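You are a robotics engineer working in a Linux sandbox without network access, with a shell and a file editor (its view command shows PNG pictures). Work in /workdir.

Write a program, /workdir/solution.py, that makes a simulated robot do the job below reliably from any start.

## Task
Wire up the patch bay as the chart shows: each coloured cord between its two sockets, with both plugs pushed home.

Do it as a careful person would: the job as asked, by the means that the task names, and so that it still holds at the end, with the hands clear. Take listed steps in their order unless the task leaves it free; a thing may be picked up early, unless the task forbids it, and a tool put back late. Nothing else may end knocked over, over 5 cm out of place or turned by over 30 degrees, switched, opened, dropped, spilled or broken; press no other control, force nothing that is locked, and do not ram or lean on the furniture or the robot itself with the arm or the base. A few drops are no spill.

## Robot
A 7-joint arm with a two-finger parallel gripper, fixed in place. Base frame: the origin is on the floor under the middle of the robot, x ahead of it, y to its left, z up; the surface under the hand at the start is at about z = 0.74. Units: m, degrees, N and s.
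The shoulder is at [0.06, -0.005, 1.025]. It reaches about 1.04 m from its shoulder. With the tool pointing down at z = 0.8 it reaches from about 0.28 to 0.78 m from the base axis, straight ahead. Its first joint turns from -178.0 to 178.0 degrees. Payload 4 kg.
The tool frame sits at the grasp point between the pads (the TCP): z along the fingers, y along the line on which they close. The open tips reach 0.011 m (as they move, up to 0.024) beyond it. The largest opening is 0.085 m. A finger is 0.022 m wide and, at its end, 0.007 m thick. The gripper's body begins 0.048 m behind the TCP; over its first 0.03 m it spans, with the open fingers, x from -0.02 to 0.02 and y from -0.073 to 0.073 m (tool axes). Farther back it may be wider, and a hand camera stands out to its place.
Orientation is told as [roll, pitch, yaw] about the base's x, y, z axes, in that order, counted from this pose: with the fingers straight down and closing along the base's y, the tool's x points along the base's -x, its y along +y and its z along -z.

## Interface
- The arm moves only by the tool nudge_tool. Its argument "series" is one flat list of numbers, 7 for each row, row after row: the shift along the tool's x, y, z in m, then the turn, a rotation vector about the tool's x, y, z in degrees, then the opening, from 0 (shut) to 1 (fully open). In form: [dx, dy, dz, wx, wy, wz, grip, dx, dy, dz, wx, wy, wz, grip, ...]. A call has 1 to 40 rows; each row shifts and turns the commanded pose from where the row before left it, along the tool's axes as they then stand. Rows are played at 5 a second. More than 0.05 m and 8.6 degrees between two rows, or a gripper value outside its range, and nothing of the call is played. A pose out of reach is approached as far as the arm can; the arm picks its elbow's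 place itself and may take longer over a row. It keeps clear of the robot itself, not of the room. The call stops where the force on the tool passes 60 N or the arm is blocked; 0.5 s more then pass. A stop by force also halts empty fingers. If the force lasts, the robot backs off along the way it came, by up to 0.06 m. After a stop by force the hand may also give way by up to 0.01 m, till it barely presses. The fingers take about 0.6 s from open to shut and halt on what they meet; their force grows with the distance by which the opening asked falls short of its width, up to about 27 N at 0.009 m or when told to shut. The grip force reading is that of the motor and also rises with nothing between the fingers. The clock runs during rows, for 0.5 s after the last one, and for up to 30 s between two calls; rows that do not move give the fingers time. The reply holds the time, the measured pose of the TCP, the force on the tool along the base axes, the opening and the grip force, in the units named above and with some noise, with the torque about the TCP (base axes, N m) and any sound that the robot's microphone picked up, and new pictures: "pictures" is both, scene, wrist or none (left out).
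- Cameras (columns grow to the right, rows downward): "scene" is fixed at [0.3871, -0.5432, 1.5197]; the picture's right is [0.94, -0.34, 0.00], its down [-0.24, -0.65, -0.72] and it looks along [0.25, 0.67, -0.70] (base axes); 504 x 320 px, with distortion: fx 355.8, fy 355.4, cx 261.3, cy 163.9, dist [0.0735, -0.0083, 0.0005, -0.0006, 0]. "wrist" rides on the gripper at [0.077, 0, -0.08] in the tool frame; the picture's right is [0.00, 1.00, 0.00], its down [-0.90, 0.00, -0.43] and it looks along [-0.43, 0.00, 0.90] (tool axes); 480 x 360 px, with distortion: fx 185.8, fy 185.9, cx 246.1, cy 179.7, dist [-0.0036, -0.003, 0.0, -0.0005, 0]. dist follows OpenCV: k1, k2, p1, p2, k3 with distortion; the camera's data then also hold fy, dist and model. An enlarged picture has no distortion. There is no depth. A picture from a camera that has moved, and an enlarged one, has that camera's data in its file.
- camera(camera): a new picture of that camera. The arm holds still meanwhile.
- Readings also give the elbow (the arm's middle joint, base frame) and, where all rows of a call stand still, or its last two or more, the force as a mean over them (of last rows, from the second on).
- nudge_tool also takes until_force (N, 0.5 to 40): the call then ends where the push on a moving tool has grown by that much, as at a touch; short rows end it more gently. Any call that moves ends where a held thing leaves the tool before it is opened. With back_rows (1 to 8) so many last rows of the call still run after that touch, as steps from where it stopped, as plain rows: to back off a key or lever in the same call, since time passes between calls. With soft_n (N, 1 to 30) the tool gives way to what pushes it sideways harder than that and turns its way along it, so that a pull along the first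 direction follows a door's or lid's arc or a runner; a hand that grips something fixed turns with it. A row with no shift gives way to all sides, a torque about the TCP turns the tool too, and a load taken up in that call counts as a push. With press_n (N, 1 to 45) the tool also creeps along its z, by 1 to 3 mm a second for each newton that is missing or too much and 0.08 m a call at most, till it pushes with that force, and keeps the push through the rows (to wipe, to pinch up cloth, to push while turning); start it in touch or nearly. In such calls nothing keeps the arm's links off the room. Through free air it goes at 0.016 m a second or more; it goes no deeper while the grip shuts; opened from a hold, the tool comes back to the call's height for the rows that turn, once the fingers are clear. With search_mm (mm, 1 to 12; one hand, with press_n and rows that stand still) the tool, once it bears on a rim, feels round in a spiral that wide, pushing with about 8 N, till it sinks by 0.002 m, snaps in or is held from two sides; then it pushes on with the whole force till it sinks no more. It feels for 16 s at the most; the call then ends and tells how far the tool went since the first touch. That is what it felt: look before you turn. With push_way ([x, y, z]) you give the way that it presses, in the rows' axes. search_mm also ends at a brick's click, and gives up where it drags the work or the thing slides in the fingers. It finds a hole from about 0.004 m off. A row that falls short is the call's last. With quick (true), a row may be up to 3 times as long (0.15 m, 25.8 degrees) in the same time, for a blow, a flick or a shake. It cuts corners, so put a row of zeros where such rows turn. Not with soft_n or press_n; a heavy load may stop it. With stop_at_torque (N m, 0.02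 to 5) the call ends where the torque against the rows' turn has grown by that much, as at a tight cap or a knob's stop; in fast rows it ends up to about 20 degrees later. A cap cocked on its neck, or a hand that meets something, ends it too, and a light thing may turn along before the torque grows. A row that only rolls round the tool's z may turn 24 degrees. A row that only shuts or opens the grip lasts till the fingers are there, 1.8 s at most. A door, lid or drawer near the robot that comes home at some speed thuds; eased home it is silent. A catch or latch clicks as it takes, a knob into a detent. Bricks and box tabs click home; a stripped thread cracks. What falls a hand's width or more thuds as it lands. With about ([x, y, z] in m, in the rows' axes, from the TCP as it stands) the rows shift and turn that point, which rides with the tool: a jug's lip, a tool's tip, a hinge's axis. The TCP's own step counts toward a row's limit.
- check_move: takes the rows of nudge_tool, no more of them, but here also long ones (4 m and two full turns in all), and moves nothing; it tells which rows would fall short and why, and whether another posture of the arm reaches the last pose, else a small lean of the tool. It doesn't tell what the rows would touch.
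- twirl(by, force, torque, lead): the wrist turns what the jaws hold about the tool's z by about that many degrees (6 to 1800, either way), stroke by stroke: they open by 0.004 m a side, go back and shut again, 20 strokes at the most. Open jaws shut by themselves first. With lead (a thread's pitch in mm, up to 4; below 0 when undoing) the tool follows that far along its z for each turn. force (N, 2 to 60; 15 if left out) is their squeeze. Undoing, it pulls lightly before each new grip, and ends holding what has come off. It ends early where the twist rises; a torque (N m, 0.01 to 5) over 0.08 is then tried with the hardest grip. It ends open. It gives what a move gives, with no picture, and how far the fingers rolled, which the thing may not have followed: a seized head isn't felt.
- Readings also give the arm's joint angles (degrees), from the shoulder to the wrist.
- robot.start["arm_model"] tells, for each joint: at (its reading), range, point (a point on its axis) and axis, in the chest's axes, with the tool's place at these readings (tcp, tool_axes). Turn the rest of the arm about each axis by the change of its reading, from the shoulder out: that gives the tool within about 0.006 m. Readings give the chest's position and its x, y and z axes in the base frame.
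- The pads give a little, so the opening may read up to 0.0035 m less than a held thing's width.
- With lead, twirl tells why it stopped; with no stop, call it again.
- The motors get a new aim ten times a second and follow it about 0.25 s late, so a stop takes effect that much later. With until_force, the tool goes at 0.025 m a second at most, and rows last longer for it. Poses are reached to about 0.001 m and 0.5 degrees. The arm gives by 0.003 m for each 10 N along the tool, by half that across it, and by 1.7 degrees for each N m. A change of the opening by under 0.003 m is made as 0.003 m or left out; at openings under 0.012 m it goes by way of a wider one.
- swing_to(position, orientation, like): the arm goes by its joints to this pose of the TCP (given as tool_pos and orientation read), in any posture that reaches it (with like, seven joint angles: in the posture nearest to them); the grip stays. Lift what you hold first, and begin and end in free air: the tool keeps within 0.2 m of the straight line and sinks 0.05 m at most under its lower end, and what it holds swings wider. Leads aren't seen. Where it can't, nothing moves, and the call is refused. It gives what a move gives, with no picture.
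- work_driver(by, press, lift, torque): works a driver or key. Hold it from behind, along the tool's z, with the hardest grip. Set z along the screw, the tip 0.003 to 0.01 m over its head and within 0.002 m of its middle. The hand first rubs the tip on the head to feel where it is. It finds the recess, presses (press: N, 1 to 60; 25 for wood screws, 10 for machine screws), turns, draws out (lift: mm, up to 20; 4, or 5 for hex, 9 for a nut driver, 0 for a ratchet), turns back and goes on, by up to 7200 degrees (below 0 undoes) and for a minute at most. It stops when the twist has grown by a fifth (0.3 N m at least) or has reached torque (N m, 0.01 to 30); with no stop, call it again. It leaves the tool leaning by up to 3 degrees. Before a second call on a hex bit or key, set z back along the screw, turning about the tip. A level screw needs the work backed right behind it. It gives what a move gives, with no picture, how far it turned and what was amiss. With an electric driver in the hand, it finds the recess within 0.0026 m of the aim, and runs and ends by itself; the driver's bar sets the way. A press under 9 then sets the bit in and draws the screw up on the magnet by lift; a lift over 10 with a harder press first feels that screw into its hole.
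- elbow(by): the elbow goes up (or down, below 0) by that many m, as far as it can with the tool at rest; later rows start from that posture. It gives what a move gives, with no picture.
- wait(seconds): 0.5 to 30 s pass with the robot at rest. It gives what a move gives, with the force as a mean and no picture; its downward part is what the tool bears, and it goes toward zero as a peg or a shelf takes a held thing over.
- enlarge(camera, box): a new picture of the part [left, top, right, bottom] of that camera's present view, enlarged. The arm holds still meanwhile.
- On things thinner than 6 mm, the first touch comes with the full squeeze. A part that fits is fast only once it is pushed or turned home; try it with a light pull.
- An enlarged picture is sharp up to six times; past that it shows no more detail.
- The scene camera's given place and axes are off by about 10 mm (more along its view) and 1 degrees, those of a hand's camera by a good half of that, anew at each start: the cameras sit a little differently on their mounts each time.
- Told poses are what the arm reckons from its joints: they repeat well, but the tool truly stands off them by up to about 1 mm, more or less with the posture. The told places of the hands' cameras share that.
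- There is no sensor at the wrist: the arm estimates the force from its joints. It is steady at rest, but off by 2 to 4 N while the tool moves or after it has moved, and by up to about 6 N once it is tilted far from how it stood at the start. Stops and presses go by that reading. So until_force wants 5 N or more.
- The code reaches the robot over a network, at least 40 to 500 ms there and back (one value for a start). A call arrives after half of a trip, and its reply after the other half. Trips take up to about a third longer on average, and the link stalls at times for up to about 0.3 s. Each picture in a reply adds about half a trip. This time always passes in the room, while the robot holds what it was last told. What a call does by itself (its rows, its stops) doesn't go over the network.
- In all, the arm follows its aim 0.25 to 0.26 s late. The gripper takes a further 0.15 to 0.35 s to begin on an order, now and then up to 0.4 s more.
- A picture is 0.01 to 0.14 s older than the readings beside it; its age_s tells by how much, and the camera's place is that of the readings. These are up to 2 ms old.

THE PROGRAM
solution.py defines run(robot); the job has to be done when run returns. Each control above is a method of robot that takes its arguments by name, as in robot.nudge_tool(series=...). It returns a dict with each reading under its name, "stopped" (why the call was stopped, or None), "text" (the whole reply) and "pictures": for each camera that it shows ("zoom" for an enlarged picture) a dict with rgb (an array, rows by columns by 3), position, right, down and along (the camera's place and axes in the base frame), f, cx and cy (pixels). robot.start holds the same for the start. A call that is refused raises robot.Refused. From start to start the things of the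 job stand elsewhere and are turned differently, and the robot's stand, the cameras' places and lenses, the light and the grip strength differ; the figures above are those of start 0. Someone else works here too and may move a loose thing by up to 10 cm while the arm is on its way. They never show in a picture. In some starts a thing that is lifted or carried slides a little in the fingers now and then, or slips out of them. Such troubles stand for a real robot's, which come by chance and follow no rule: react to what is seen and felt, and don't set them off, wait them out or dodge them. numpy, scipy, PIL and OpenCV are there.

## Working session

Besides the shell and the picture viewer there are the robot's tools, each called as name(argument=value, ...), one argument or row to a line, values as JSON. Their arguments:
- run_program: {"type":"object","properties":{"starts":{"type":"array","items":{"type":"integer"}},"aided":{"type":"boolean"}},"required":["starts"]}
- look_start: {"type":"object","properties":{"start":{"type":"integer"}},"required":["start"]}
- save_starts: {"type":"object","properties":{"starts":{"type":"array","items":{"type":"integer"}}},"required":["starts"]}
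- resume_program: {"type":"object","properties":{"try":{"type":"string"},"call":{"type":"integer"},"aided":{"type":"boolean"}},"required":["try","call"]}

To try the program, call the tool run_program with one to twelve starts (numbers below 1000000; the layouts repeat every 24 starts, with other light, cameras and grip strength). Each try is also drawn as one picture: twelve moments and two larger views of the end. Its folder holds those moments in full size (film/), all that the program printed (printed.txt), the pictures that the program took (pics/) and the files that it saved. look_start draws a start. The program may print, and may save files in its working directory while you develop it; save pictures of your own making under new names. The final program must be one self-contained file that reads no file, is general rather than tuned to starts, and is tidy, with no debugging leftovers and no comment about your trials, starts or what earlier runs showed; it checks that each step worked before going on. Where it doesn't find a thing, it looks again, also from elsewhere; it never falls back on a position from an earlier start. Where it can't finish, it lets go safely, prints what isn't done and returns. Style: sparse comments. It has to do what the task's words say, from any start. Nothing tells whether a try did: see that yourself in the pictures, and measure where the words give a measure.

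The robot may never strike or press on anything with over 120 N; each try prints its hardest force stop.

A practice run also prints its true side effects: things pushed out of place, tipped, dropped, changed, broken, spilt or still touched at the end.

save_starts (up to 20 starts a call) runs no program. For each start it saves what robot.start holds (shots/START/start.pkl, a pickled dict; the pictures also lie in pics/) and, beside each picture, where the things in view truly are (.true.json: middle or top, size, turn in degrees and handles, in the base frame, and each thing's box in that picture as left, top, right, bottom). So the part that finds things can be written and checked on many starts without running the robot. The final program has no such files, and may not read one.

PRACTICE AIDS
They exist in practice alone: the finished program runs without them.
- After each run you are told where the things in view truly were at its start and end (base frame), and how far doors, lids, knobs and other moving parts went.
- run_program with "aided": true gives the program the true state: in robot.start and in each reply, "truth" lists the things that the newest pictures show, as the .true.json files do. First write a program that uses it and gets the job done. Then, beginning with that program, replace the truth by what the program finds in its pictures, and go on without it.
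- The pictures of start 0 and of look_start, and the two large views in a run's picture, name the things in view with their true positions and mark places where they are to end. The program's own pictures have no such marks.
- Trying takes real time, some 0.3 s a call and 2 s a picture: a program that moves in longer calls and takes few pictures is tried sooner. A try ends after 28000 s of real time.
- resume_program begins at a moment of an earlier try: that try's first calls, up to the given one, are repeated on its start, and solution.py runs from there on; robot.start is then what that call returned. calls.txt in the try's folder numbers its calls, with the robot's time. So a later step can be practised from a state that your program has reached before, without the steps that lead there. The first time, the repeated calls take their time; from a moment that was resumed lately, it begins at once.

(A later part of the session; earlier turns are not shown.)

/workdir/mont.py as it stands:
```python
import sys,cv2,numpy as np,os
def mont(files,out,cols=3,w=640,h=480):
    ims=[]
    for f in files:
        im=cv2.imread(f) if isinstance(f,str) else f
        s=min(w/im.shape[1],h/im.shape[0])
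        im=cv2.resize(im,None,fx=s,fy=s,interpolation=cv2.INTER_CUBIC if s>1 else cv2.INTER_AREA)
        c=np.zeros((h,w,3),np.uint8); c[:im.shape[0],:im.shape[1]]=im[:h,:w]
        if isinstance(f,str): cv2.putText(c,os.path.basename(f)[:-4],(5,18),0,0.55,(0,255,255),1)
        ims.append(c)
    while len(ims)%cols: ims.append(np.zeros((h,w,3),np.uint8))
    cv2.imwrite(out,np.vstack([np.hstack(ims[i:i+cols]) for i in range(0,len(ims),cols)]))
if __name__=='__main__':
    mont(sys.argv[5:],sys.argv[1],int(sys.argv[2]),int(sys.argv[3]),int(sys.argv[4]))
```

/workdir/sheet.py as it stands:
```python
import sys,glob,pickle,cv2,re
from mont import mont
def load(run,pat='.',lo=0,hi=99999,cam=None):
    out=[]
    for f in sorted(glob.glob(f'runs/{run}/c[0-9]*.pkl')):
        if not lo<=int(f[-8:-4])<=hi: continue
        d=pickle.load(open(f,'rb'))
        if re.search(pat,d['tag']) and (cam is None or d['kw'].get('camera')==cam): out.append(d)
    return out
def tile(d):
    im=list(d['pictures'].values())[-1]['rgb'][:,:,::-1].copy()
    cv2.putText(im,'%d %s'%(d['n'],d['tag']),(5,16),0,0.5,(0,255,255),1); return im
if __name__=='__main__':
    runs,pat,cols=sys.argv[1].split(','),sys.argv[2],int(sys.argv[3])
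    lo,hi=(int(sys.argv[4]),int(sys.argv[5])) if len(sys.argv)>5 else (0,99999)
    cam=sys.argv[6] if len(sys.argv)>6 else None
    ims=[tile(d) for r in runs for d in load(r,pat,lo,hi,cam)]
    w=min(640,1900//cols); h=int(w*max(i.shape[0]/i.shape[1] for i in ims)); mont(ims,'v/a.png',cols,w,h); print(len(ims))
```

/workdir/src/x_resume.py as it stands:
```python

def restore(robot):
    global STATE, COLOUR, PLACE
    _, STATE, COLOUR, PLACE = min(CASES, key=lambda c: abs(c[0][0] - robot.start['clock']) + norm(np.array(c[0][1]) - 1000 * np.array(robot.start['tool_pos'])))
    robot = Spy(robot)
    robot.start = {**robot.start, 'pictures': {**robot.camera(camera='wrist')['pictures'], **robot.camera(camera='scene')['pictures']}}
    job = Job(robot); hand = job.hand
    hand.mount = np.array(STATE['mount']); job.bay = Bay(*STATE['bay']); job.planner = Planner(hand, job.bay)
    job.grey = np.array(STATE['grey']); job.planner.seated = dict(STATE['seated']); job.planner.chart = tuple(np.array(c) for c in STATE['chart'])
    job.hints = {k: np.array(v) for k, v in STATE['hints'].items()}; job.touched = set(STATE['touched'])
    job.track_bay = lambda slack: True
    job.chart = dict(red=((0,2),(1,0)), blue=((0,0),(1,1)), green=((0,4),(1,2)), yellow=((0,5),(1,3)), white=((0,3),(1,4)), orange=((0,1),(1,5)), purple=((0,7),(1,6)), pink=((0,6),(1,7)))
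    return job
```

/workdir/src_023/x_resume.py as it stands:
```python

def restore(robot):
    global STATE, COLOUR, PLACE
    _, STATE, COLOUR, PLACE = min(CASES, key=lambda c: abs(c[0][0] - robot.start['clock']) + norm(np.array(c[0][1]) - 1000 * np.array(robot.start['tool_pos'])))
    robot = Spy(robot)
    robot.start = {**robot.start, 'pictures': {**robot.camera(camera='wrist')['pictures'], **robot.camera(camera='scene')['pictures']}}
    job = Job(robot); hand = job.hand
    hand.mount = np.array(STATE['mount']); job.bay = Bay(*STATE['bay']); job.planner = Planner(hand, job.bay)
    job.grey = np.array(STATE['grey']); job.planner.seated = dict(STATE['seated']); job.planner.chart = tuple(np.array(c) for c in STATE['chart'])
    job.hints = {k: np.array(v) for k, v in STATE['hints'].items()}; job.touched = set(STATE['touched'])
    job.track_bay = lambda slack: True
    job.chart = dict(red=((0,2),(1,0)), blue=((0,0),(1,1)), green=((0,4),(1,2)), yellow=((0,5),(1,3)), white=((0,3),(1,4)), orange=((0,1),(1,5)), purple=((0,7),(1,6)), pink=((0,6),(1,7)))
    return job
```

```bash
cd /workdir; grep -n "force stop\|60 N\|passed" runs/023_start41/log.txt runs/023_start33/log.txt | cut -c1-330; cat mkres.py; cat src/x_secure.py; cat ed.py
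```

```text
runs/023_start41/log.txt:994:  #688 nu t=1380 p=[570, 274, 846] o=[1, 1, -105] F=[0, 0, 5] w=0.0088 q=[22, 46, -11, 75, 10, 58, 40] real 4/3777 stops so far: 1, the hardest at 74 N | stopped in row 2: the force on the tool passed its limit at 74 N (the readings are from after the stop)
runs/023_start33/log.txt:884:  #605 nu t=1444 p=[536, -18, 812] o=[-1, -36, 75] F=[-1, 0, 0] w=0.0132 q=[-45, 49, -32, 102, -20, 38, -68] real 5/3790 stops so far: 1, the hardest at 60 N | stopped in row 3: the force on the tool passed its limit at 60 N (the readings are from after the stop)
runs/023_start33/log.txt:885:  #606 nu t=1445 p=[536, -18, 812] o=[-2, -36, 75] F=[-2, 0, -2] w=0.0132 q=[-45, 49, -32, 103, -20, 38, -66] real 6/3795 stops so far: 2, the hardest at 60 N | stopped in row 4: the force on the tool passed its limit at 60 N (the readings are from after the stop)
runs/023_start33/log.txt:886:  #607 nu t=1447 p=[536, -18, 812] o=[-2, -36, 75] F=[-3, 0, 5] w=0.0132 q=[-45, 50, -32, 102, -20, 38, -66] real 6/3801 stops so far: 2, the hardest at 60 N
runs/023_start33/log.txt:891:  #609 nu t=1451 p=[536, -18, 812] o=[-2, -36, 75] F=[-3, -1, -2] w=0.0213 q=[-45, 50, -32, 102, -20, 38, -66] real 9/3813 stops so far: 2, the hardest at 60 N
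runs/023_start33/log.txt:892:  #610 nu t=1454 p=[542, 2, 862] o=[0, 0, 74] F=[1, -2, -3] w=0.0213 q=[-2, 35, -3, 94, 2, 51, -108] real 7/3820 stops so far: 2, the hardest at 60 N
runs/023_start33/log.txt:893:  #611 nu t=1456 p=[542, 3, 862] o=[0, 0, 74] F=[0, 0, 0] w=0.0084 q=[-2, 35, -3, 95, 3, 51, -108] real 5/3826 stops so far: 2, the hardest at 60 N
runs/023_start33/log.txt:894:  #612 nu t=1458 p=[543, 2, 854] o=[0, 0, 74] F=[0, -1, 0] w=0.0084 q=[-1, 36, -3, 95, 2, 49, -108] real 8/3833 stops so far: 2, the hardest at 60 N | stopped in row 5: TOUCH
runs/023_start33/log.txt:896:  #613 nu t=1460 p=[542, 2, 843] o=[-1, 0, 74] F=[-1, 0, 22] w=0.0087 q=[-2, 36, -3, 97, 2, 47, -108] real 12/3845 heard: snap | stops so far: 2, the hardest at 60 N
runs/023_start33/log.txt:897:  #614 nu t=1462 p=[542, 2, 843] o=[0, 0, 74] F=[1, 1, 6] w=0.0087 q=[-2, 36, -3, 96, 2, 47, -107] real 9/3854 stops so far: 2, the hardest at 60 N
runs/023_start33/log.txt:900:  #616 nu t=1464 p=[542, 2, 843] o=[0, 0, 74] F=[0, 0, 0] w=0.0207 q=[-2, 36, -3, 96, 2, 47, -107] real 7/3863 stops so far: 2, the hardest at 60 N
runs/023_start33/log.txt:901:  #617 nu t=1467 p=[541, 2, 888] o=[0, 0, 74] F=[2, -1, -3] w=0.0207 q=[-1, 32, -2, 93, 2, 55, -107] real 8/3871 stops so far: 2, the hardest at 60 N
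runs/023_start33/log.txt:902:  #618 nu t=1472 p=[541, 2, 981] o=[0, 0, 74] F=[1, 0, -2] w=0.0207 q=[-1, 27, -2, 84, 1, 70, -106] real 3/3874 stops so far: 2, the hardest at 60 N
runs/023_start33/log.txt:906:  #620 nu t=1479 p=[474, 112, 1021] o=[0, 0, -90] F=[1, -1, 0] w=0.0207 q=[-18, 25, -49, 89, 19, 75, 57] real 4/3878 stops so far: 2, the hardest at 60 N
runs/023_start33/log.txt:910:  #623 nu t=1482 p=[274, 113, 1020] o=[0, 0, -90] F=[-1, 0, -1] w=0.0207 q=[-34, -11, -50, 117, -9, 70, 77] real 1/3881 stops so far: 2, the hardest at 60 N
runs/023_start33/log.txt:916:  #626 nu t=1490 p=[410, 136, 795] o=[0, 60, -71] F=[-1, 0, -2] w=0.0288 q=[-35, 64, -31, 104, -26, 55, 143] real 5/3890 stops so far: 2, the hardest at 60 N
runs/023_start33/log.txt:919:  #628 nu t=1493 p=[412, 137, 762] o=[0, 60, -71] F=[-1, 0, -2] w=0.0288 q=[-34, 68, -30, 102, -25, 54, 144] real 9/3901 stops so far: 2, the hardest at 60 N
runs/023_start33/log.txt:920:  #629 nu t=1494 p=[411, 137, 762] o=[0, 60, -71] F=[-1, 0, -2] w=0.0132 q=[-34, 68, -30, 102, -25, 54, 144] real 3/3904 stops so far: 2, the hardest at 60 N
runs/023_start33/log.txt:921:  #630 nu t=1497 p=[411, 137, 802] o=[0, 60, -71] F=[-2, 1, -2] w=0.0132 q=[-35, 63, -32, 103, -26, 56, 141] real 8/3912 stops so far: 2, the hardest at 60 N
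runs/023_start33/log.txt:925:  #632 nu t=1515 p=[595, 56, 989] o=[0, -30, -89] F=[0, 0, 0] w=0.0132 q=[19, 41, -5, 66, 31, 87, 63] real 55/3969 stops so far: 2, the hardest at 60 N
runs/023_start33/log.txt:932:  #635 nu t=1524 p=[594, 55, 862] o=[0, -31, -90] F=[1, 1, -1] w=0.0132 q=[20, 49, -4, 76, 33, 72, 52] real 20/3994 stops so far: 2, the hardest at 60 N
runs/023_start33/log.txt:937:  #638 nu t=1527 p=[594, 55, 854] o=[0, -32, -90] F=[0, 1, 0] w=0.0132 q=[20, 50, -3, 76, 34, 72, 52] real 4/4005 stops so far: 2, the hardest at 60 N
runs/023_start33/log.txt:938:  #639 nu t=1529 p=[594, 54, 848] o=[0, -32, -90] F=[-1, -1, -2] w=0.0132 q=[20, 50, -3, 76, 34, 71, 51] real 7/4012 stops so far: 2, the hardest at 60 N | stopped in row 5: TOUCH
runs/023_start33/log.txt:940:  #640 nu t=1534 p=[595, 56, 818] o=[0, -34, -90] F=[0, 3, -1] w=0.0132 q=[22, 54, -2, 75, 35, 70, 49] real 26/4038 the tool went since the first touch: [0.0008, 0.0023, -0.0304] | heard: snap | stops so far: 2, the hardest at 60 N | stopped in row 20: it sank and bears again, or is held from two sid
runs/023_start33/log.txt:942:  #641 nu t=1536 p=[595, 57, 818] o=[0, -34, -90] F=[-2, 2, 5] w=0.0132 q=[22, 54, -2, 75, 35, 70, 49] real 10/4048 stops so far: 2, the hardest at 60 N
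runs/023_start33/log.txt:944:  #642 nu t=1538 p=[595, 57, 818] o=[0, -34, -90] F=[0, 2, 0] w=0.0213 q=[22, 54, -2, 75, 35, 70, 49] real 10/4058 stops so far: 2, the hardest at 60 N
runs/023_start33/log.txt:945:  #643 nu t=1540 p=[595, 82, 854] o=[0, -34, -90] F=[0, 0, 0] w=0.0213 q=[24, 52, -3, 71, 34, 76, 50] real 12/4070 stops so far: 2, the hardest at 60 N
runs/023_start33/log.txt:946:  #644 nu t=1546 p=[595, 82, 979] o=[0, -34, -90] F=[1, 0, 0] w=0.0213 q=[24, 44, -4, 63, 32, 90, 59] real 6/4076 stops so far: 2, the hardest at 60 N
runs/023_start33/log.txt:950:  #646 nu t=1550 p=[678, -140, 1014] o=[18, -4, -90] F=[0, 0, -1] w=0.0213 q=[-21, 34, -15, 69, 10, 60, 96] real 1/4078 stops so far: 2, the hardest at 60 N
runs/023_start33/log.txt:952:  #648 nu t=1552 p=[477, -142, 1014] o=[18, -4, -90] F=[1, -1, -1] w=0.0213 q=[-37, 9, -19, 106, 1, 47, 109] real 1/4080 stops so far: 2, the hardest at 60 N
runs/023_start33/log.txt:956:  #650 nu t=1557 p=[704, -142, 809] o=[0, 0, -94] F=[1, 0, -1] w=0.0272 q=[-17, 61, -13, 50, 12, 70, 93] real 2/4084 stops so far: 2, the hardest at 60 N
runs/023_start33/log.txt:959:  #652 nu t=1560 p=[704, -141, 774] o=[0, 0, -94] F=[1, 0, -1] w=0.0272 q=[-17, 64, -13, 52, 12, 66, 92] real 1/4086 stops so far: 2, the hardest at 60 N
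runs/023_start33/log.txt:960:  #653 nu t=1562 p=[705, -141, 774] o=[0, 0, -94] F=[2, 0, -1] w=0.0143 q=[-17, 64, -13, 52, 12, 66, 92] real 1/4087 stops so far: 2, the hardest at 60 N
runs/023_start33/log.txt:961:  #654 nu t=1564 p=[704, -142, 814] o=[0, 0, -94] F=[0, 0, -2] w=0.0143 q=[-17, 61, -13, 50, 12, 70, 93] real 4/4091 stops so far: 2, the hardest at 60 N
runs/023_start33/log.txt:962:  #655 nu t=1570 p=[369, -40, 1108] o=[0, 0, -90] F=[1, -1, -2] w=0.0143 q=[-29, 0, -22, 95, 0, 85, 98] real 8/4100 stops so far: 2, the hardest at 60 N
runs/023_start33/log.txt:963:  #656 nu t=1574 p=[402, 230, 777] o=[0, 0, -90] F=[-1, 0, -1] w=0.0143 q=[19, 40, -22, 112, 26, 33, 32] real 6/4106 stops so far: 2, the hardest at 60 N
runs/023_start33/log.txt:964:  #657 nu t=1575 p=[401, 230, 767] o=[0, 0, -90] F=[1, 0, -1] w=0.0143 q=[20, 41, -21, 113, 27, 31, 32] real 2/4108 stops so far: 2, the hardest at 60 N
runs/023_start33/log.txt:965:  #658 nu t=1576 p=[402, 230, 767] o=[0, 0, -90] F=[1, 0, -1] w=0.0277 q=[20, 41, -21, 113, 27, 31, 32] real 2/4109 stops so far: 2, the hardest at 60 N
runs/023_start33/log.txt:966:  #659 nu t=1586 p=[401, 230, 981] o=[0, 0, -90] F=[1, 0, 0] w=0.0277 q=[10, 21, -32, 97, 12, 65, 44] real 6/4115 stops so far: 2, the hardest at 60 N
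runs/023_start33/log.txt:970:  #661 nu t=1588 p=[478, 216, 1021] o=[0, 0, -90] F=[0, 0, -1] w=0.0277 q=[8, 26, -30, 81, 13, 77, 52] real 1/4117 stops so far: 2, the hardest at 60 N
runs/023_start33/log.txt:972:  #663 nu t=1591 p=[277, 215, 1022] o=[0, 0, -90] F=[1, 0, -2] w=0.0277 q=[10, 3, -37, 109, 2, 69, 44] real 1/4119 stops so far: 2, the hardest at 60 N
runs/023_start33/log.txt:978:  #666 nu t=1597 p=[404, 218, 796] o=[0, 60, -77] F=[0, 0, -1] w=0.0277 q=[-32, 65, -38, 112, -35, 39, 142] real 4/4126 stops so far: 2, the hardest at 60 N
runs/023_start33/log.txt:981:  #668 nu t=1600 p=[404, 217, 762] o=[0, 60, -77] F=[-1, 0, -2] w=0.0277 q=[-32, 70, -37, 111, -34, 36, 145] real 4/4131 stops so far: 2, the hardest at 60 N
runs/023_start33/log.txt:982:  #669 nu t=1602 p=[404, 217, 763] o=[0, 60, -77] F=[-2, 0, -1] w=0.0140 q=[-32, 70, -37, 111, -34, 36, 145] real 4/4135 stops so far: 2, the hardest at 60 N
runs/023_start33/log.txt:983:  #670 nu t=1604 p=[404, 217, 802] o=[0, 60, -77] F=[0, -2, -3] w=0.0140 q=[-32, 64, -38, 113, -36, 39, 142] real 5/4140 stops so far: 2, the hardest at 60 N
runs/023_start33/log.txt:986:  #672 nu t=1610 p=[541, 54, 900] o=[0, -30, -90] F=[1, 1, 0] w=0.0140 q=[33, 40, 16, 86, 20, 67, 61] real 10/4152 stops so far: 2, the hardest at 60 N
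runs/023_start33/log.txt:992:  #675 nu t=1616 p=[542, 54, 861] o=[0, -31, -90] F=[3, 1, 0] w=0.0140 q=[33, 44, 16, 88, 20, 63, 58] real 7/4164 stops so far: 2, the hardest at 60 N
runs/023_start33/log.txt:996:  #678 nu t=1623 p=[542, 53, 854] o=[0, -31, -90] F=[1, 1, 0] w=0.0140 q=[34, 44, 16, 89, 20, 61, 58] real 29/4200 stops so far: 2, the hardest at 60 N
runs/023_start33/log.txt:997:  #679 nu t=1625 p=[542, 54, 837] o=[0, -31, -90] F=[3, 2, 0] w=0.0140 q=[34, 46, 16, 89, 20, 59, 57] real 12/4212 stops so far: 2, the hardest at 60 N | stopped in row 6: TOUCH
runs/023_start33/log.txt:999:  #680 nu t=1628 p=[542, 55, 828] o=[1, -32, -90] F=[3, 2, 25] w=0.0137 q=[34, 47, 17, 90, 21, 57, 55] real 16/4228 stops so far: 2, the hardest at 60 N
runs/023_start33/log.txt:1000:  #681 nu t=1631 p=[541, 55, 824] o=[1, -32, -90] F=[6, 2, 22] w=0.0137 q=[34, 47, 17, 90, 21, 56, 55] real 18/4245 stops so far: 2, the hardest at 60 N
runs/023_start33/log.txt:1001:  #682 nu t=1633 p=[541, 55, 818] o=[2, -32, -90] F=[5, 2, 34] w=0.0137 q=[35, 48, 17, 91, 21, 56, 54] real 15/4261 heard: snap | stops so far: 2, the hardest at 60 N
runs/023_start33/log.txt:1002:  #683 nu t=1635 p=[542, 55, 818] o=[1, -31, -90] F=[5, 3, 3] w=0.0137 q=[34, 47, 16, 91, 21, 56, 55] real 11/4272 stops so far: 2, the hardest at 60 N
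runs/023_start33/log.txt:1004:  #684 nu t=1638 p=[541, 55, 818] o=[1, -31, -90] F=[1, 0, 0] w=0.0213 q=[34, 47, 16, 91, 21, 56, 55] real 12/4284 stops so far: 2, the hardest at 60 N
runs/023_start33/log.txt:1005:  #685 nu t=1640 p=[539, 39, 864] o=[-1, 0, -90] F=[2, 1, 0] w=0.0213 q=[4, 35, -2, 94, 1, 52, 85] real 14/4297 stops so far: 2, the hardest at 60 N
runs/023_start33/log.txt:1006:  #686 nu t=1642 p=[539, 38, 864] o=[-1, 0, -90] F=[2, 1, 0] w=0.0084 q=[4, 35, -1, 94, 1, 52, 85] real 5/4302 stops so far: 2, the hardest at 60 N
runs/023_start33/log.txt:1007:  #687 nu t=1644 p=[539, 38, 852] o=[0, 0, -90] F=[2, -1, 1] w=0.0084 q=[4, 36, -2, 95, 1, 50, 85] real 8/4311 stops so far: 2, the hardest at 60 N | stopped in row 6: TOUCH
runs/023_start33/log.txt:1009:  #688 nu t=1647 p=[541, 38, 843] o=[1, 0, -90] F=[4, 0, 25] w=0.0092 q=[3, 36, -2, 97, 2, 46, 84] real 10/4321 stops so far: 2, the hardest at 60 N
runs/023_start33/log.txt:1010:  #689 nu t=1649 p=[541, 38, 843] o=[0, 0, -90] F=[7, 0, 3] w=0.0092 q=[3, 36, -2, 96, 2, 48, 84] real 7/4328 stops so far: 2, the hardest at 60 N
runs/023_start33/log.txt:1013:  #691 nu t=1651 p=[541, 38, 843] o=[0, 0, -90] F=[0, -1, -1] w=0.0204 q=[3, 36, -2, 96, 2, 47, 84] real 8/4338 stops so far: 2, the hardest at 60 N
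runs/023_start33/log.txt:1014:  #692 nu t=1654 p=[536, 38, 887] o=[0, 0, -90] F=[1, 0, -3] w=0.0204 q=[3, 32, -2, 93, 2, 55, 84] real 10/4348 stops so far: 2, the hardest at 60 N
runs/023_start33/log.txt:1015:  #693 nu t=1658 p=[538, 38, 978] o=[0, 0, -90] F=[0, 0, 0] w=0.0204 q=[3, 27, -3, 84, 2, 69, 84] real 3/4350 stops so far: 2, the hardest at 60 N
runs/023_start33/log.txt:1019:  #695 nu t=1665 p=[476, -73, 1022] o=[0, 0, 90] F=[1, 1, -2] w=0.0204 q=[16, 19, 37, 91, -12, 74, -68] real 3/4354 stops so far: 2, the hardest at 60 N
runs/023_start33/log.txt:1023:  #698 nu t=1668 p=[275, -74, 1022] o=[0, 0, 90] F=[2, 0, 0] w=0.0204 q=[23, -13, 34, 120, 7, 70, -82] real 1/4357 stops so far: 2, the hardest at 60 N
runs/023_start33/log.txt:1029:  #701 nu t=1677 p=[441, -87, 799] o=[1, 46, 23] F=[2, 0, -1] w=0.0283 q=[15, 63, 30, 75, -4, 88, -145] real 4/4364 stops so far: 2, the hardest at 60 N
runs/023_start33/log.txt:1032:  #703 nu t=1680 p=[443, -86, 765] o=[0, 46, 22] F=[1, 1, 0] w=0.0283 q=[15, 66, 30, 75, -5, 84, -146] real 2/4367 stops so far: 2, the hardest at 60 N
runs/023_start33/log.txt:1033:  #704 nu t=1681 p=[443, -86, 766] o=[0, 46, 22] F=[2, 2, 0] w=0.0140 q=[15, 66, 30, 75, -5, 84, -146] real 3/4369 stops so far: 2, the hardest at 60 N
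runs/023_start33/log.txt:1034:  #705 nu t=1684 p=[443, -86, 806] o=[0, 46, 22] F=[2, 1, -2] w=0.0140 q=[15, 62, 30, 76, -4, 87, -146] real 8/4377 stops so far: 2, the hardest at 60 N
runs/023_start33/log.txt:1037:  #707 nu t=1700 p=[594, -16, 989] o=[0, -45, 91] F=[1, -1, -3] w=0.0140 q=[-18, 44, 11, 69, -46, 93, -54] real 53/4432 stops so far: 2, the hardest at 60 N
runs/023_start33/log.txt:1044:  #710 nu t=1709 p=[594, -17, 860] o=[0, -46, 91] F=[1, -2, -2] w=0.0140 q=[-20, 54, 9, 74, -48, 83, -43] real 22/4459 stops so far: 2, the hardest at 60 N
runs/023_start33/log.txt:1048:  #713 nu t=1712 p=[594, -16, 854] o=[0, -46, 90] F=[0, -1, -2] w=0.0140 q=[-19, 54, 9, 75, -48, 81, -42] real 4/4470 stops so far: 2, the hardest at 60 N
runs/023_start33/log.txt:1049:  #714 nu t=1714 p=[594, -16, 847] o=[0, -46, 90] F=[0, 1, -2] w=0.0140 q=[-19, 55, 9, 75, -48, 81, -42] real 8/4477 stops so far: 2, the hardest at 60 N | stopped in row 5: TOUCH
runs/023_start33/log.txt:1051:  #715 nu t=1719 p=[594, -18, 817] o=[0, -49, 90] F=[0, 0, -2] w=0.0137 q=[-21, 60, 8, 74, -49, 81, -39] real 18/4496 the tool went since the first touch: [-0.0007, -0.0016, -0.0306] | heard: snap | stops so far: 2, the hardest at 60 N | stopped in row 20: it sank and bears again, or is held from tw
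runs/023_start33/log.txt:1053:  #716 nu t=1721 p=[594, -18, 817] o=[0, -49, 91] F=[0, 0, 6] w=0.0137 q=[-21, 60, 8, 74, -49, 81, -39] real 6/4502 stops so far: 2, the hardest at 60 N
runs/023_start33/log.txt:1055:  #717 nu t=1723 p=[594, -18, 817] o=[0, -49, 91] F=[0, 0, -2] w=0.0213 q=[-21, 60, 8, 74, -49, 81, -39] real 5/4507 stops so far: 2, the hardest at 60 N
runs/023_start33/log.txt:1056:  #718 nu t=1726 p=[594, -53, 845] o=[0, -49, 91] F=[0, -1, -4] w=0.0213 q=[-24, 59, 8, 69, -47, 86, -41] real 2/4508 stops so far: 2, the hardest at 60 N
runs/023_start33/log.txt:1057:  #719 nu t=1732 p=[594, -52, 979] o=[0, -49, 91] F=[0, 1, -3] w=0.0213 q=[-24, 49, 8, 64, -46, 98, -52] real 4/4512 stops so far: 2, the hardest at 60 N
runs/023_start33/log.txt:1059:  #721 nu t=1734 p=[595, -51, 1010] o=[0, -48, 90] F=[-1, 0, -2] w=0.0213 q=[-24, 47, 8, 61, -46, 101, -55] real 1/4514 stops so far: 2, the hardest at 60 N
runs/023_start33/log.txt:1060:  #722 nu t=1738 p=[422, 195, 1070] o=[0, -48, 90] F=[1, -1, -2] w=0.0213 q=[-4, 13, 2, 107, -51, 75, -62] real 2/4516 stops so far: 2, the hardest at 60 N
runs/023_start33/log.txt:1061:  #723 sw t=1747 p=[420, 193, 1070] o=[0, -18, -41] F=[1, 0, -1] w=0.0213 q=[38, 11, -4, 92, 19, 75, 93] real 6/4522 stops so far: 2, the hardest at 60 N
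runs/023_start33/log.txt:1062:  #724 nu t=1749 p=[502, 193, 1085] o=[0, -18, -41] F=[0, 0, 0] w=0.0213 q=[35, 19, 0, 79, 17, 78, 102] real 1/4523 stops so far: 2, the hardest at 60 N
runs/023_start33/log.txt:1066:  #727 nu t=1752 p=[480, 137, 1085] o=[0, -18, 0] F=[-1, 0, -2] w=0.0213 q=[19, 6, -4, 96, 9, 62, 153] real 1/4526 stops so far: 2, the hardest at 60 N
runs/023_start33/log.txt:1070:  #730 nu t=1755 p=[420, 86, 1070] o=[0, -18, -1] F=[0, 0, -2] w=0.0213 q=[16, -4, -2, 109, 6, 58, 159] real 1/4529 stops so far: 2, the hardest at 60 N
runs/023_start33/log.txt:1071:  #731 sw t=1771 p=[420, 86, 1070] o=[0, -18, 35] F=[-1, 0, -1] w=0.0213 q=[-3, -3, -9, 108, -10, 59, -147] real 9/4538 stops so far: 2, the hardest at 60 N
runs/023_start33/log.txt:1072:  #732 nu t=1773 p=[496, 86, 1085] o=[0, -18, 35] F=[0, 0, -2] w=0.0213 q=[-2, 7, -8, 94, -8, 63, -148] real 1/4539 stops so far: 2, the hardest at 60 N
runs/023_start33/log.txt:1077:  #735 nu t=1776 p=[420, 95, 1070] o=[0, -18, 35] F=[1, 1, 0] w=0.0213 q=[-2, -3, -9, 108, -10, 59, -149] real 1/4543 stops so far: 2, the hardest at 60 N
runs/023_start33/log.txt:1078:  #736 sw t=1791 p=[420, 95, 1070] o=[0, -18, 14] F=[-1, 0, -2] w=0.0213 q=[-60, 30, -109, 107, 41, 71, 137] real 9/4552 stops so far: 2, the hardest at 60 N
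runs/023_start33/log.txt:1079:  #737 nu t=1792 p=[456, 95, 1085] o=[0, -18, 14] F=[0, -1, -3] w=0.0213 q=[-54, 31, -102, 100, 42, 74, 141] real 1/4553 stops so far: 2, the hardest at 60 N
runs/023_start33/log.txt:1083:  #740 nu t=1796 p=[460, 148, 1085] o=[0, -18, -21] F=[0, -1, -2] w=0.0213 q=[-25, 21, -76, 93, 38, 78, 104] real 1/4556 stops so far: 2, the hardest at 60 N
runs/023_start33/log.txt:1087:  #743 nu t=1800 p=[492, 190, 1085] o=[0, -18, -55] F=[1, 0, 0] w=0.0213 q=[3, 30, -56, 74, 41, 94, 69] real 1/4560 stops so far: 2, the hardest at 60 N
runs/023_start33/log.txt:1091:  #746 nu t=1803 p=[535, 206, 1084] o=[0, -18, -85] F=[0, 1, 0] w=0.0213 q=[15, 41, -44, 52, 41, 108, 49] real 1/4563 stops so far: 2, the hardest at 60 N
runs/023_start33/log.txt:1096:  #749 nu t=1808 p=[508, 94, 1085] o=[0, -18, 15] F=[0, 0, -2] w=0.0213 q=[-45, 32, -91, 92, 42, 73, 146] real 2/4566 stops so far: 2, the hardest at 60 N
runs/023_start33/log.txt:1100:  #752 nu t=1811 p=[512, 148, 1085] o=[0, -18, -20] F=[1, 0, -1] w=0.0213 q=[-18, 26, -68, 85, 42, 80, 106] real 1/4569 stops so far: 2, the hardest at 60 N
runs/023_start33/log.txt:1104:  #755 nu t=1815 p=[544, 190, 1085] o=[0, -18, -55] F=[1, 0, -1] w=0.0213 q=[6, 36, -51, 65, 44, 96, 74] real 1/4571 stops so far: 2, the hardest at 60 N
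runs/023_start33/log.txt:1108:  #758 nu t=1818 p=[577, 199, 1085] o=[0, -18, -85] F=[0, -1, -1] w=0.0213 q=[17, 46, -42, 41, 44, 111, 56] real 1/4574 stops so far: 2, the hardest at 60 N
runs/023_start33/log.txt:1113:  #761 nu t=1823 p=[456, 19, 1085] o=[0, -18, 15] F=[2, -2, -1] w=0.0213 q=[-70, 30, -104, 101, 37, 71, 156] real 2/4578 stops so far: 2, the hardest at 60 N
runs/023_start33/log.txt:1117:  #764 nu t=1827 p=[459, 73, 1085] o=[0, -18, -20] F=[2, 0, -1] w=0.0213 q=[-47, 15, -80, 98, 30, 70, 120] real 2/4582 stops so far: 2, the hardest at 60 N
runs/023_start33/log.txt:1121:  #767 nu t=1830 p=[492, 114, 1085] o=[0, -18, -56] F=[0, 1, 0] w=0.0213 q=[-10, 25, -57, 82, 38, 88, 77] real 1/4585 stops so far: 2, the hardest at 60 N
runs/023_start33/log.txt:1125:  #770 nu t=1834 p=[535, 129, 1085] o=[0, -18, -86] F=[2, 0, 0] w=0.0213 q=[3, 35, -45, 62, 38, 102, 54] real 1/4588 stops so far: 2, the hardest at 60 N
import sys,re,subprocess
# mkres.py BODYFILE RUN:CALL ... : builds solution.py that restores the job state in force at CALL
body=sys.argv[1]; cases=[]
for a in sys.argv[2:]:
    run,call=a.split(':'); call=int(call)
    L=open(f'runs/{run}/log.txt').read().split('\n'); st=head=None
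    for i,l in enumerate(L):
        if l.startswith('STATE') and int(l.split()[1])<=call: st=l.split(' ',2)[2]; head=L[i-1]
        m=re.match(r'  #(\d+) \w\w t=(\d+) p=(\[.*?\])',l)
        if m and int(m.group(1))<=call: key=(int(m.group(2)),eval(m.group(3))); line=l
    cases.append('(%r,%s,%r,%s)'%(key,st,head.split()[1],re.search(r'\(\d, \d\)',head).group(0))); print(head,line[:110])
subprocess.run(['./build.sh'])
s=open('solution.py').read(); s=s[:s.index('def run(robot)')]
s+='\nCASES=[%s]\n'%',\n'.join(cases)+open('src/x_resume.py').read()+open(body).read()
open('solution.py','w').write(s)

def run(robot):
    job = restore(robot); hand = job.hand; hand.opening = RELEASE; hand.rest()
    job.planner.seated[PLACE] = COLOUR
    job.secure(PLACE, bearing(hand.R[:, 1]))
    job.back_off(); snap(hand, job.bay, 'scene end')
    print(job.unsure)
def sub(path, pairs):
    s=open(path).read()
    for a,b in pairs:
        assert s.count(a)==1,(path,a,s.count(a))
        s=s.replace(a,b)
    open(path,'w').write(s)
def between(path,a,b,new):
    s=open(path).read(); i=s.index(a); j=s.index(b,i) if b else len(s)
    open(path,'w').write(s[:i]+new+s[j:])
```

```bash
cd /workdir; f(){ sed -E 's/ q=\[[^]]*\]//; s/ real [0-9\/]*//; s/stops so far: [0-9]*, the hardest at [0-9]* N( \| )?//' | cut -c1-170; }; n=$(grep -n "^BAY MOVED" runs/023_start41/log.txt | cut -d: -f1); sed -n "$((n-22)),$((n+4))p" runs/023_start41/log.txt | grep -v ^STATE | f; echo; sed -n 986,996p runs/023_start41/log.txt | f; echo; sed -n 874,890p runs/023_start33/log.txt | f; cat src/x_resume.py
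```

```text
  #436 nu t=905 p=[495, 256, 884] o=[-1, 44, -53] F=[1, -1, -3] w=0.0132 stopped in row 4: TOUCH
  #437 nu t=907 p=[490, 254, 904] o=[0, 35, -42] F=[-1, -2, -1] w=0.0132 stopped in row 3: TOUCH
  #438 nu t=909 p=[491, 253, 909] o=[-2, 31, -39] F=[0, -2, -1] w=0.0132 stopped in row 2: TOUCH
TROUBLE the way was blocked
  #439 enlarge picture scene trouble
  #440 nu t=911 p=[492, 252, 928] o=[-2, 31, -38] F=[-1, -1, 1] w=0.0132 
  #441 nu t=912 p=[490, 249, 920] o=[-1, 43, -59] F=[-1, -2, -2] w=0.0132 
  #442 nu t=915 p=[482, 266, 775] o=[0, 60, -89] F=[0, -1, -3] w=0.0132 
  #443 nu t=916 p=[482, 266, 766] o=[0, 60, -89] F=[0, -2, -2] w=0.0132 
  #444 nu t=918 p=[482, 266, 766] o=[0, 60, -89] F=[0, -2, -2] w=0.0281 
  #445 nu t=927 p=[481, 266, 980] o=[0, 60, -89] F=[0, -2, -1] w=0.0281 
== yellow (1, 3) twin (0, 5) laid False
  #446 nu t=929 p=[558, 261, 1022] o=[0, 0, -90] F=[-1, 0, 0] w=0.0281 
  #447 enlarge picture wide yellow
wide 0.72[-169, 95, 10]106/-29
  #448 enlarge picture pair yellow
  #449 nu t=931 p=[357, 262, 1022] o=[0, 0, -90] F=[-1, 0, 0] w=0.0281 
  #450 enlarge picture pair yellow
pair 0.87[-169, 95, 9]102/-7 
  #451 camera picture bay
bay 0.63 [-36.6  -1.9] 14.0
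BAY MOVED
plan 14 (2.15, 0.5, [-0.0056, 0.0, 0.0171], [0.5, 0.0, 0.87], False)
  #452 nu t=937 p=[486, 271, 799] o=[0, 53, -98] F=[-1, -1, -1] w=0.0312 
  #453 enlarge picture above yellow
above 0.93[-104, 125, 9]102/-6 [ 0.9 -0.3  0. ] 

  #681 nu t=1369 p=[570, 274, 865] o=[0, 0, -106] F=[0, -1, 0] w=0.0212 
  #682 enlarge picture combed
  #683 nu t=1371 p=[570, 274, 866] o=[0, 0, -105] F=[-1, 1, 2] w=0.0088 
  #684 nu t=1372 p=[571, 273, 849] o=[0, 0, -106] F=[1, 1, 2] w=0.0088 stopped in row 6: TOUCH
SHOULDER touch [-0.3  0.8  5.4] 0.0088 True
  #685 nu t=1375 p=[571, 274, 846] o=[1, 1, -105] F=[-1, 0, 26] w=0.0088 
  #686 nu t=1377 p=[571, 274, 846] o=[1, 1, -105] F=[-1, 0, 26] w=0.0092 
  #687 nu t=1380 p=[570, 274, 844] o=[1, 1, -105] F=[-2, -2, 36] w=0.0092 
  #688 nu t=1380 p=[570, 274, 846] o=[1, 1, -105] F=[0, 0, 5] w=0.0088 stopped in row 2: the force on the tool passed its limit at 74 N (the readings are from after the s
  #689 nu t=1382 p=[570, 275, 846] o=[1, 1, -105] F=[0, 0, 6] w=0.0088 
SHOULDER pushed [-1.2  2.1  2.5] 0.0088 

  #598 nu t=1427 p=[536, -17, 864] o=[0, -34, 74] F=[0, 0, -2] w=0.0132 
  #599 enlarge picture hover purple
measured 0.53 [-7.   0.2 24.5] 55.7
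  in hand: believed [-7.   0.  24.5] 56 true [-7.9 -0.5 24.5] 56 tip err [-0.  -0.8 -0.5] z 0.835
  #600 enlarge picture scene hover
  #601 nu t=1434 p=[537, -17, 857] o=[0, -35, 74] F=[0, 0, -1] w=0.0132 
  #602 nu t=1437 p=[537, -17, 840] o=[0, -35, 74] F=[0, 0, -1] w=0.0132 stopped in row 6: TOUCH
touch [-0.1 -0.  16.9]
  #603 nu t=1440 p=[536, -17, 825] o=[-1, -36, 75] F=[1, -1, 19] w=0.0132 
  #604 nu t=1442 p=[536, -18, 814] o=[-1, -36, 75] F=[5, -2, 20] w=0.0132 
  #605 nu t=1444 p=[536, -18, 812] o=[-1, -36, 75] F=[-1, 0, 0] w=0.0132 stopped in row 3: the force on the tool passed its limit at 60 N (the readings are from after the
  #606 nu t=1445 p=[536, -18, 812] o=[-2, -36, 75] F=[-2, 0, -2] w=0.0132 stopped in row 4: the force on the tool passed its limit at 60 N (the readings are from after th
  #607 nu t=1447 p=[536, -18, 812] o=[-2, -36, 75] F=[-3, 0, 5] w=0.0132 
pushed [ -0.8  -0.9 -10.1] 45 
  #608 enlarge picture pushed purple
measured 0.18 [-14.5   0.8   9.9] 90.6
  in hand: believed [-7.   0.  24.5] 56 true [-19.5   0.3   8.6] 54 tip err [  1.5   0.3 -20.1] z 0.803

def restore(robot):
    global STATE, COLOUR, PLACE
    _, STATE, COLOUR, PLACE = min(CASES, key=lambda c: abs(c[0][0] - robot.start['clock']) + norm(np.array(c[0][1]) - 1000 * np.array(robot.start['tool_pos'])))
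    robot = Spy(robot)
    robot.start = {**robot.start, 'pictures': {**robot.camera(camera='wrist')['pictures'], **robot.camera(camera='scene')['pictures']}}
    job = Job(robot); hand = job.hand
    hand.mount = np.array(STATE['mount']); job.bay = Bay(*STATE['bay']); job.planner = Planner(hand, job.bay)
    job.grey = np.array(STATE['grey']); job.planner.seated = dict(STATE['seated']); job.planner.chart = tuple(np.array(c) for c in STATE['chart'])
    job.hints = {k: np.array(v) for k, v in STATE['hints'].items()}; job.touched = set(STATE['touched'])
    job.track_bay = lambda slack: True
    job.chart = dict(red=((0,2),(1,0)), blue=((0,0),(1,1)), green=((0,4),(1,2)), yellow=((0,5),(1,3)), white=((0,3),(1,4)), orange=((0,1),(1,5)), purple=((0,7),(1,6)), pink=((0,6),(1,7)))
    return job
```

```bash
cd /workdir; cat > t_baypos.py <<'E'
import sys,glob,pickle
for run in sys.argv[1:]:
    last=None; out=[]
    for f in sorted(glob.glob(f'runs/{run}/c[0-9]*.pkl')):
        d=pickle.load(open(f,'rb'))
        for t in d['truth'] or []:
            if 'patch bay' in t['name'] and 'chart' not in t['name'] and 'socket' not in t['name']:
                v=(round(t['centre'][0]*1000),round(t['centre'][1]*1000),round(t.get('yaw',0)))
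                if last is None or max(abs(a-b) for a,b in zip(v,last))>1: out.append((d['n'],v)); last=v
                break
    print(run,out)
E
python3 t_baypos.py $(ls runs | grep ^023); f(){ sed -E 's/ q=\[[^]]*\]//; s/ real [0-9\/]*//; s/stops so far: [0-9]*, the hardest at [0-9]* N( \| )?//' | cut -c1-150; }; n=$(grep -n "^BAY MOVED" runs/023_start41/log.txt | cut -d: -f1); sed -n "$((n-75)),$((n-20))p" runs/023_start41/log.txt | grep -v ^STATE | f
```

```text
023_start24 []
023_start28 []
023_start33 []
023_start34 []
023_start38 []
023_start40 []
023_start41 []
023_start42 []
023_start43 []
023_start44 []
023_start45 []
023_start46 []
  #402 enlarge picture pair yellow
pair 0.93[-149, -266, 7]-70/0 
  #403 camera picture bay
bay 0.61 [ 0. -1.] 0.0
plan 35 (0.46, 0.0, [-0.0065, -0.0, 0.0185], [0.5, -0.0, 0.87], False)
  #404 nu t=842 p=[508, -67, 797] o=[0, 60, 109] F=[-2, -2, 0] w=0.0284 
  #405 enlarge picture above yellow
above 0.92[-150, -266, 7]-71/0 [-0.4  0.7  0. ] 
  #406 nu t=844 p=[506, -65, 762] o=[0, 60, 109] F=[-2, -1, 1] w=0.0284 
  #407 nu t=846 p=[506, -65, 762] o=[1, 60, 110] F=[0, 0, 0] w=0.0144 
  #408 nu t=848 p=[507, -66, 803] o=[1, 60, 110] F=[-2, -1, -1] w=0.0144 
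  #409 enlarge picture held yellow
measured 0.57 [-5.9 -0.1 18.7] 59.6
  #410 nu t=854 p=[632, 118, 900] o=[0, -30, 91] F=[-1, -1, -2] w=0.0144 
  #411 camera picture bay
bay 0.65 [-0.  1.] 0.0
  #412 enlarge picture high yellow
measured 0.59 [-4.9 -0.2 19.9] 59.2
lean -89 31
  #413 nu t=858 p=[632, 119, 863] o=[0, -31, 91] F=[0, -1, -1] w=0.0144 
  #414 enlarge picture hover yellow
measured 0.55 [-4.7 -0.1 19.7] 59.5
  #415 enlarge picture scene hover
  #416 nu t=864 p=[632, 118, 857] o=[0, -30, 91] F=[1, 0, -2] w=0.0144 
  #417 nu t=866 p=[632, 118, 839] o=[0, -30, 91] F=[2, 0, -1] w=0.0144 stopped in row 6: TOUCH
touch [ 0.1 -0.8 18. ]
  #418 nu t=868 p=[631, 116, 820] o=[-1, -31, 91] F=[4, -1, 17] w=0.0140 heard: snap
  #419 nu t=870 p=[632, 116, 820] o=[-1, -31, 91] F=[6, -1, 4] w=0.0140 
pushed [-0.6 -1.8 -0.9] 25 snap
  #420 nu t=872 p=[632, 116, 820] o=[-1, -31, 91] F=[1, -1, -2] w=0.0208 
  #421 nu t=874 p=[628, 94, 857] o=[0, -30, 91] F=[-1, 0, -1] w=0.0208 
  #422 nu t=880 p=[630, 95, 978] o=[0, -30, 91] F=[0, 0, -1] w=0.0208 
  #423 enlarge picture scene in
== yellow (1, 3) twin (0, 5) laid False
  #424 nu t=885 p=[544, 182, 1023] o=[0, 0, -135] F=[1, -1, -1] w=0.0208 
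  #425 enlarge picture wide yellow
wide 0.88[-165, 81, 16]109/0 0.52[-69, -77, 7]160/0
  #426 enlarge picture pair yellow
  #427 nu t=888 p=[402, 322, 1024] o=[0, 0, -135] F=[0, -1, 0] w=0.0208 
  #428 enlarge picture pair yellow
pair 0.92[-169, 83, 7]109/0 
  #429 camera picture bay
bay 0.61 [-1. -0.] 0.0
plan 26 (3.75, 0.0, [-0.0065, -0.0, 0.0185], [0.5, -0.0, 0.87], False)
  #430 nu t=894 p=[490, 258, 798] o=[-1, 60, -70] F=[0, -3, 0] w=0.0268 
  #431 enlarge picture above yellow
above 0.94[-168, 82, 7]109/0 [ 1.  -0.6  0. ] 
  #432 nu t=896 p=[493, 258, 763] o=[0, 60, -70] F=[0, -2, 0] w=0.0268 
  #433 nu t=897 p=[493, 258, 763] o=[0, 60, -70] F=[0, -2, 1] w=0.0132 
  #434 nu t=900 p=[492, 258, 804] o=[0, 60, -70] F=[0, -3, 0] w=0.0132 
  #435 enlarge picture held yellow
measured 0.45 [-6.7  0.6 20. ] 59.5
  #436 nu t=905 p=[495, 256, 884] o=[-1, 44, -53] F=[1, -1, -3] w=0.0132 stopped in row 4: TOUCH
  #437 nu t=907 p=[490, 254, 904] o=[0, 35, -42] F=[-1, -2, -1] w=0.0132 stopped in row 3: TOUCH
  #438 nu t=909 p=[491, 253, 909] o=[-2, 31, -39] F=[0, -2, -1] w=0.0132 stopped in row 2: TOUCH
```

```bash
cd /workdir; python3 - <<'E'
import glob,pickle
for f in sorted(glob.glob('runs/023_start41/c0[34]*.pkl')):
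    d=pickle.load(open(f,'rb'))
    if 400<d['n']<470:
        print(d['n'],d['tag'],[(t['name'],[round(x*1000) for x in t.get('centre',t.get('top',[]))],t.get('yaw')) for t in d['truth'] or [] if 'plug' not in t['name'] and 'bay' in t['name']][:2], [[round(x*1000) for x in t['centre']] for t in d['truth'] or [] if t['name'].startswith('red jack')])
E
python3 sheet.py 023_start41 "scene|bay" 3 410 475
```

```text
402 pair yellow [] [[631, 246, 792], [682, 322, 792]]
403 bay [] [[631, 246, 792], [682, 322, 792]]
405 above yellow [] [[631, 246, 792], [682, 322, 792]]
409 held yellow [] [[631, 246, 792], [682, 322, 792]]
411 bay [] [[631, 246, 792], [682, 322, 792]]
412 high yellow [] [[631, 246, 792], [682, 322, 792]]
414 hover yellow [] [[631, 246, 792], [682, 322, 792]]
415 scene hover [] [[631, 246, 792], [682, 322, 792]]
423 scene in [] [[631, 246, 792], [682, 322, 792]]
425 wide yellow [] [[631, 246, 792], [682, 322, 792]]
426 pair yellow [] [[631, 246, 792], [682, 322, 792]]
428 pair yellow [] [[631, 246, 792], [682, 322, 792]]
429 bay [] [[631, 246, 792], [682, 322, 792]]
431 above yellow [] [[631, 246, 792], [682, 322, 792]]
435 held yellow [] [[631, 246, 792], [682, 322, 792]]
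439 scene trouble [] [[582, 235, 792], [613, 322, 792]]
447 wide yellow [] [[582, 235, 792], [613, 322, 792]]
448 pair yellow [] [[582, 235, 792], [613, 322, 792]]
450 pair yellow [] [[582, 235, 792], [613, 322, 792]]
451 bay [] [[582, 235, 792], [613, 322, 792]]
453 above yellow [] [[582, 235, 792], [613, 322, 792]]
457 held yellow [] [[582, 235, 792], [613, 322, 792]]
459 bay [] [[582, 235, 792], [613, 322, 792]]
460 high yellow [] [[582, 235, 792], [613, 322, 792]]
462 hover yellow [] [[582, 235, 792], [613, 322, 792]]
463 scene hover [] [[582, 235, 792], [613, 322, 792]]
9
```

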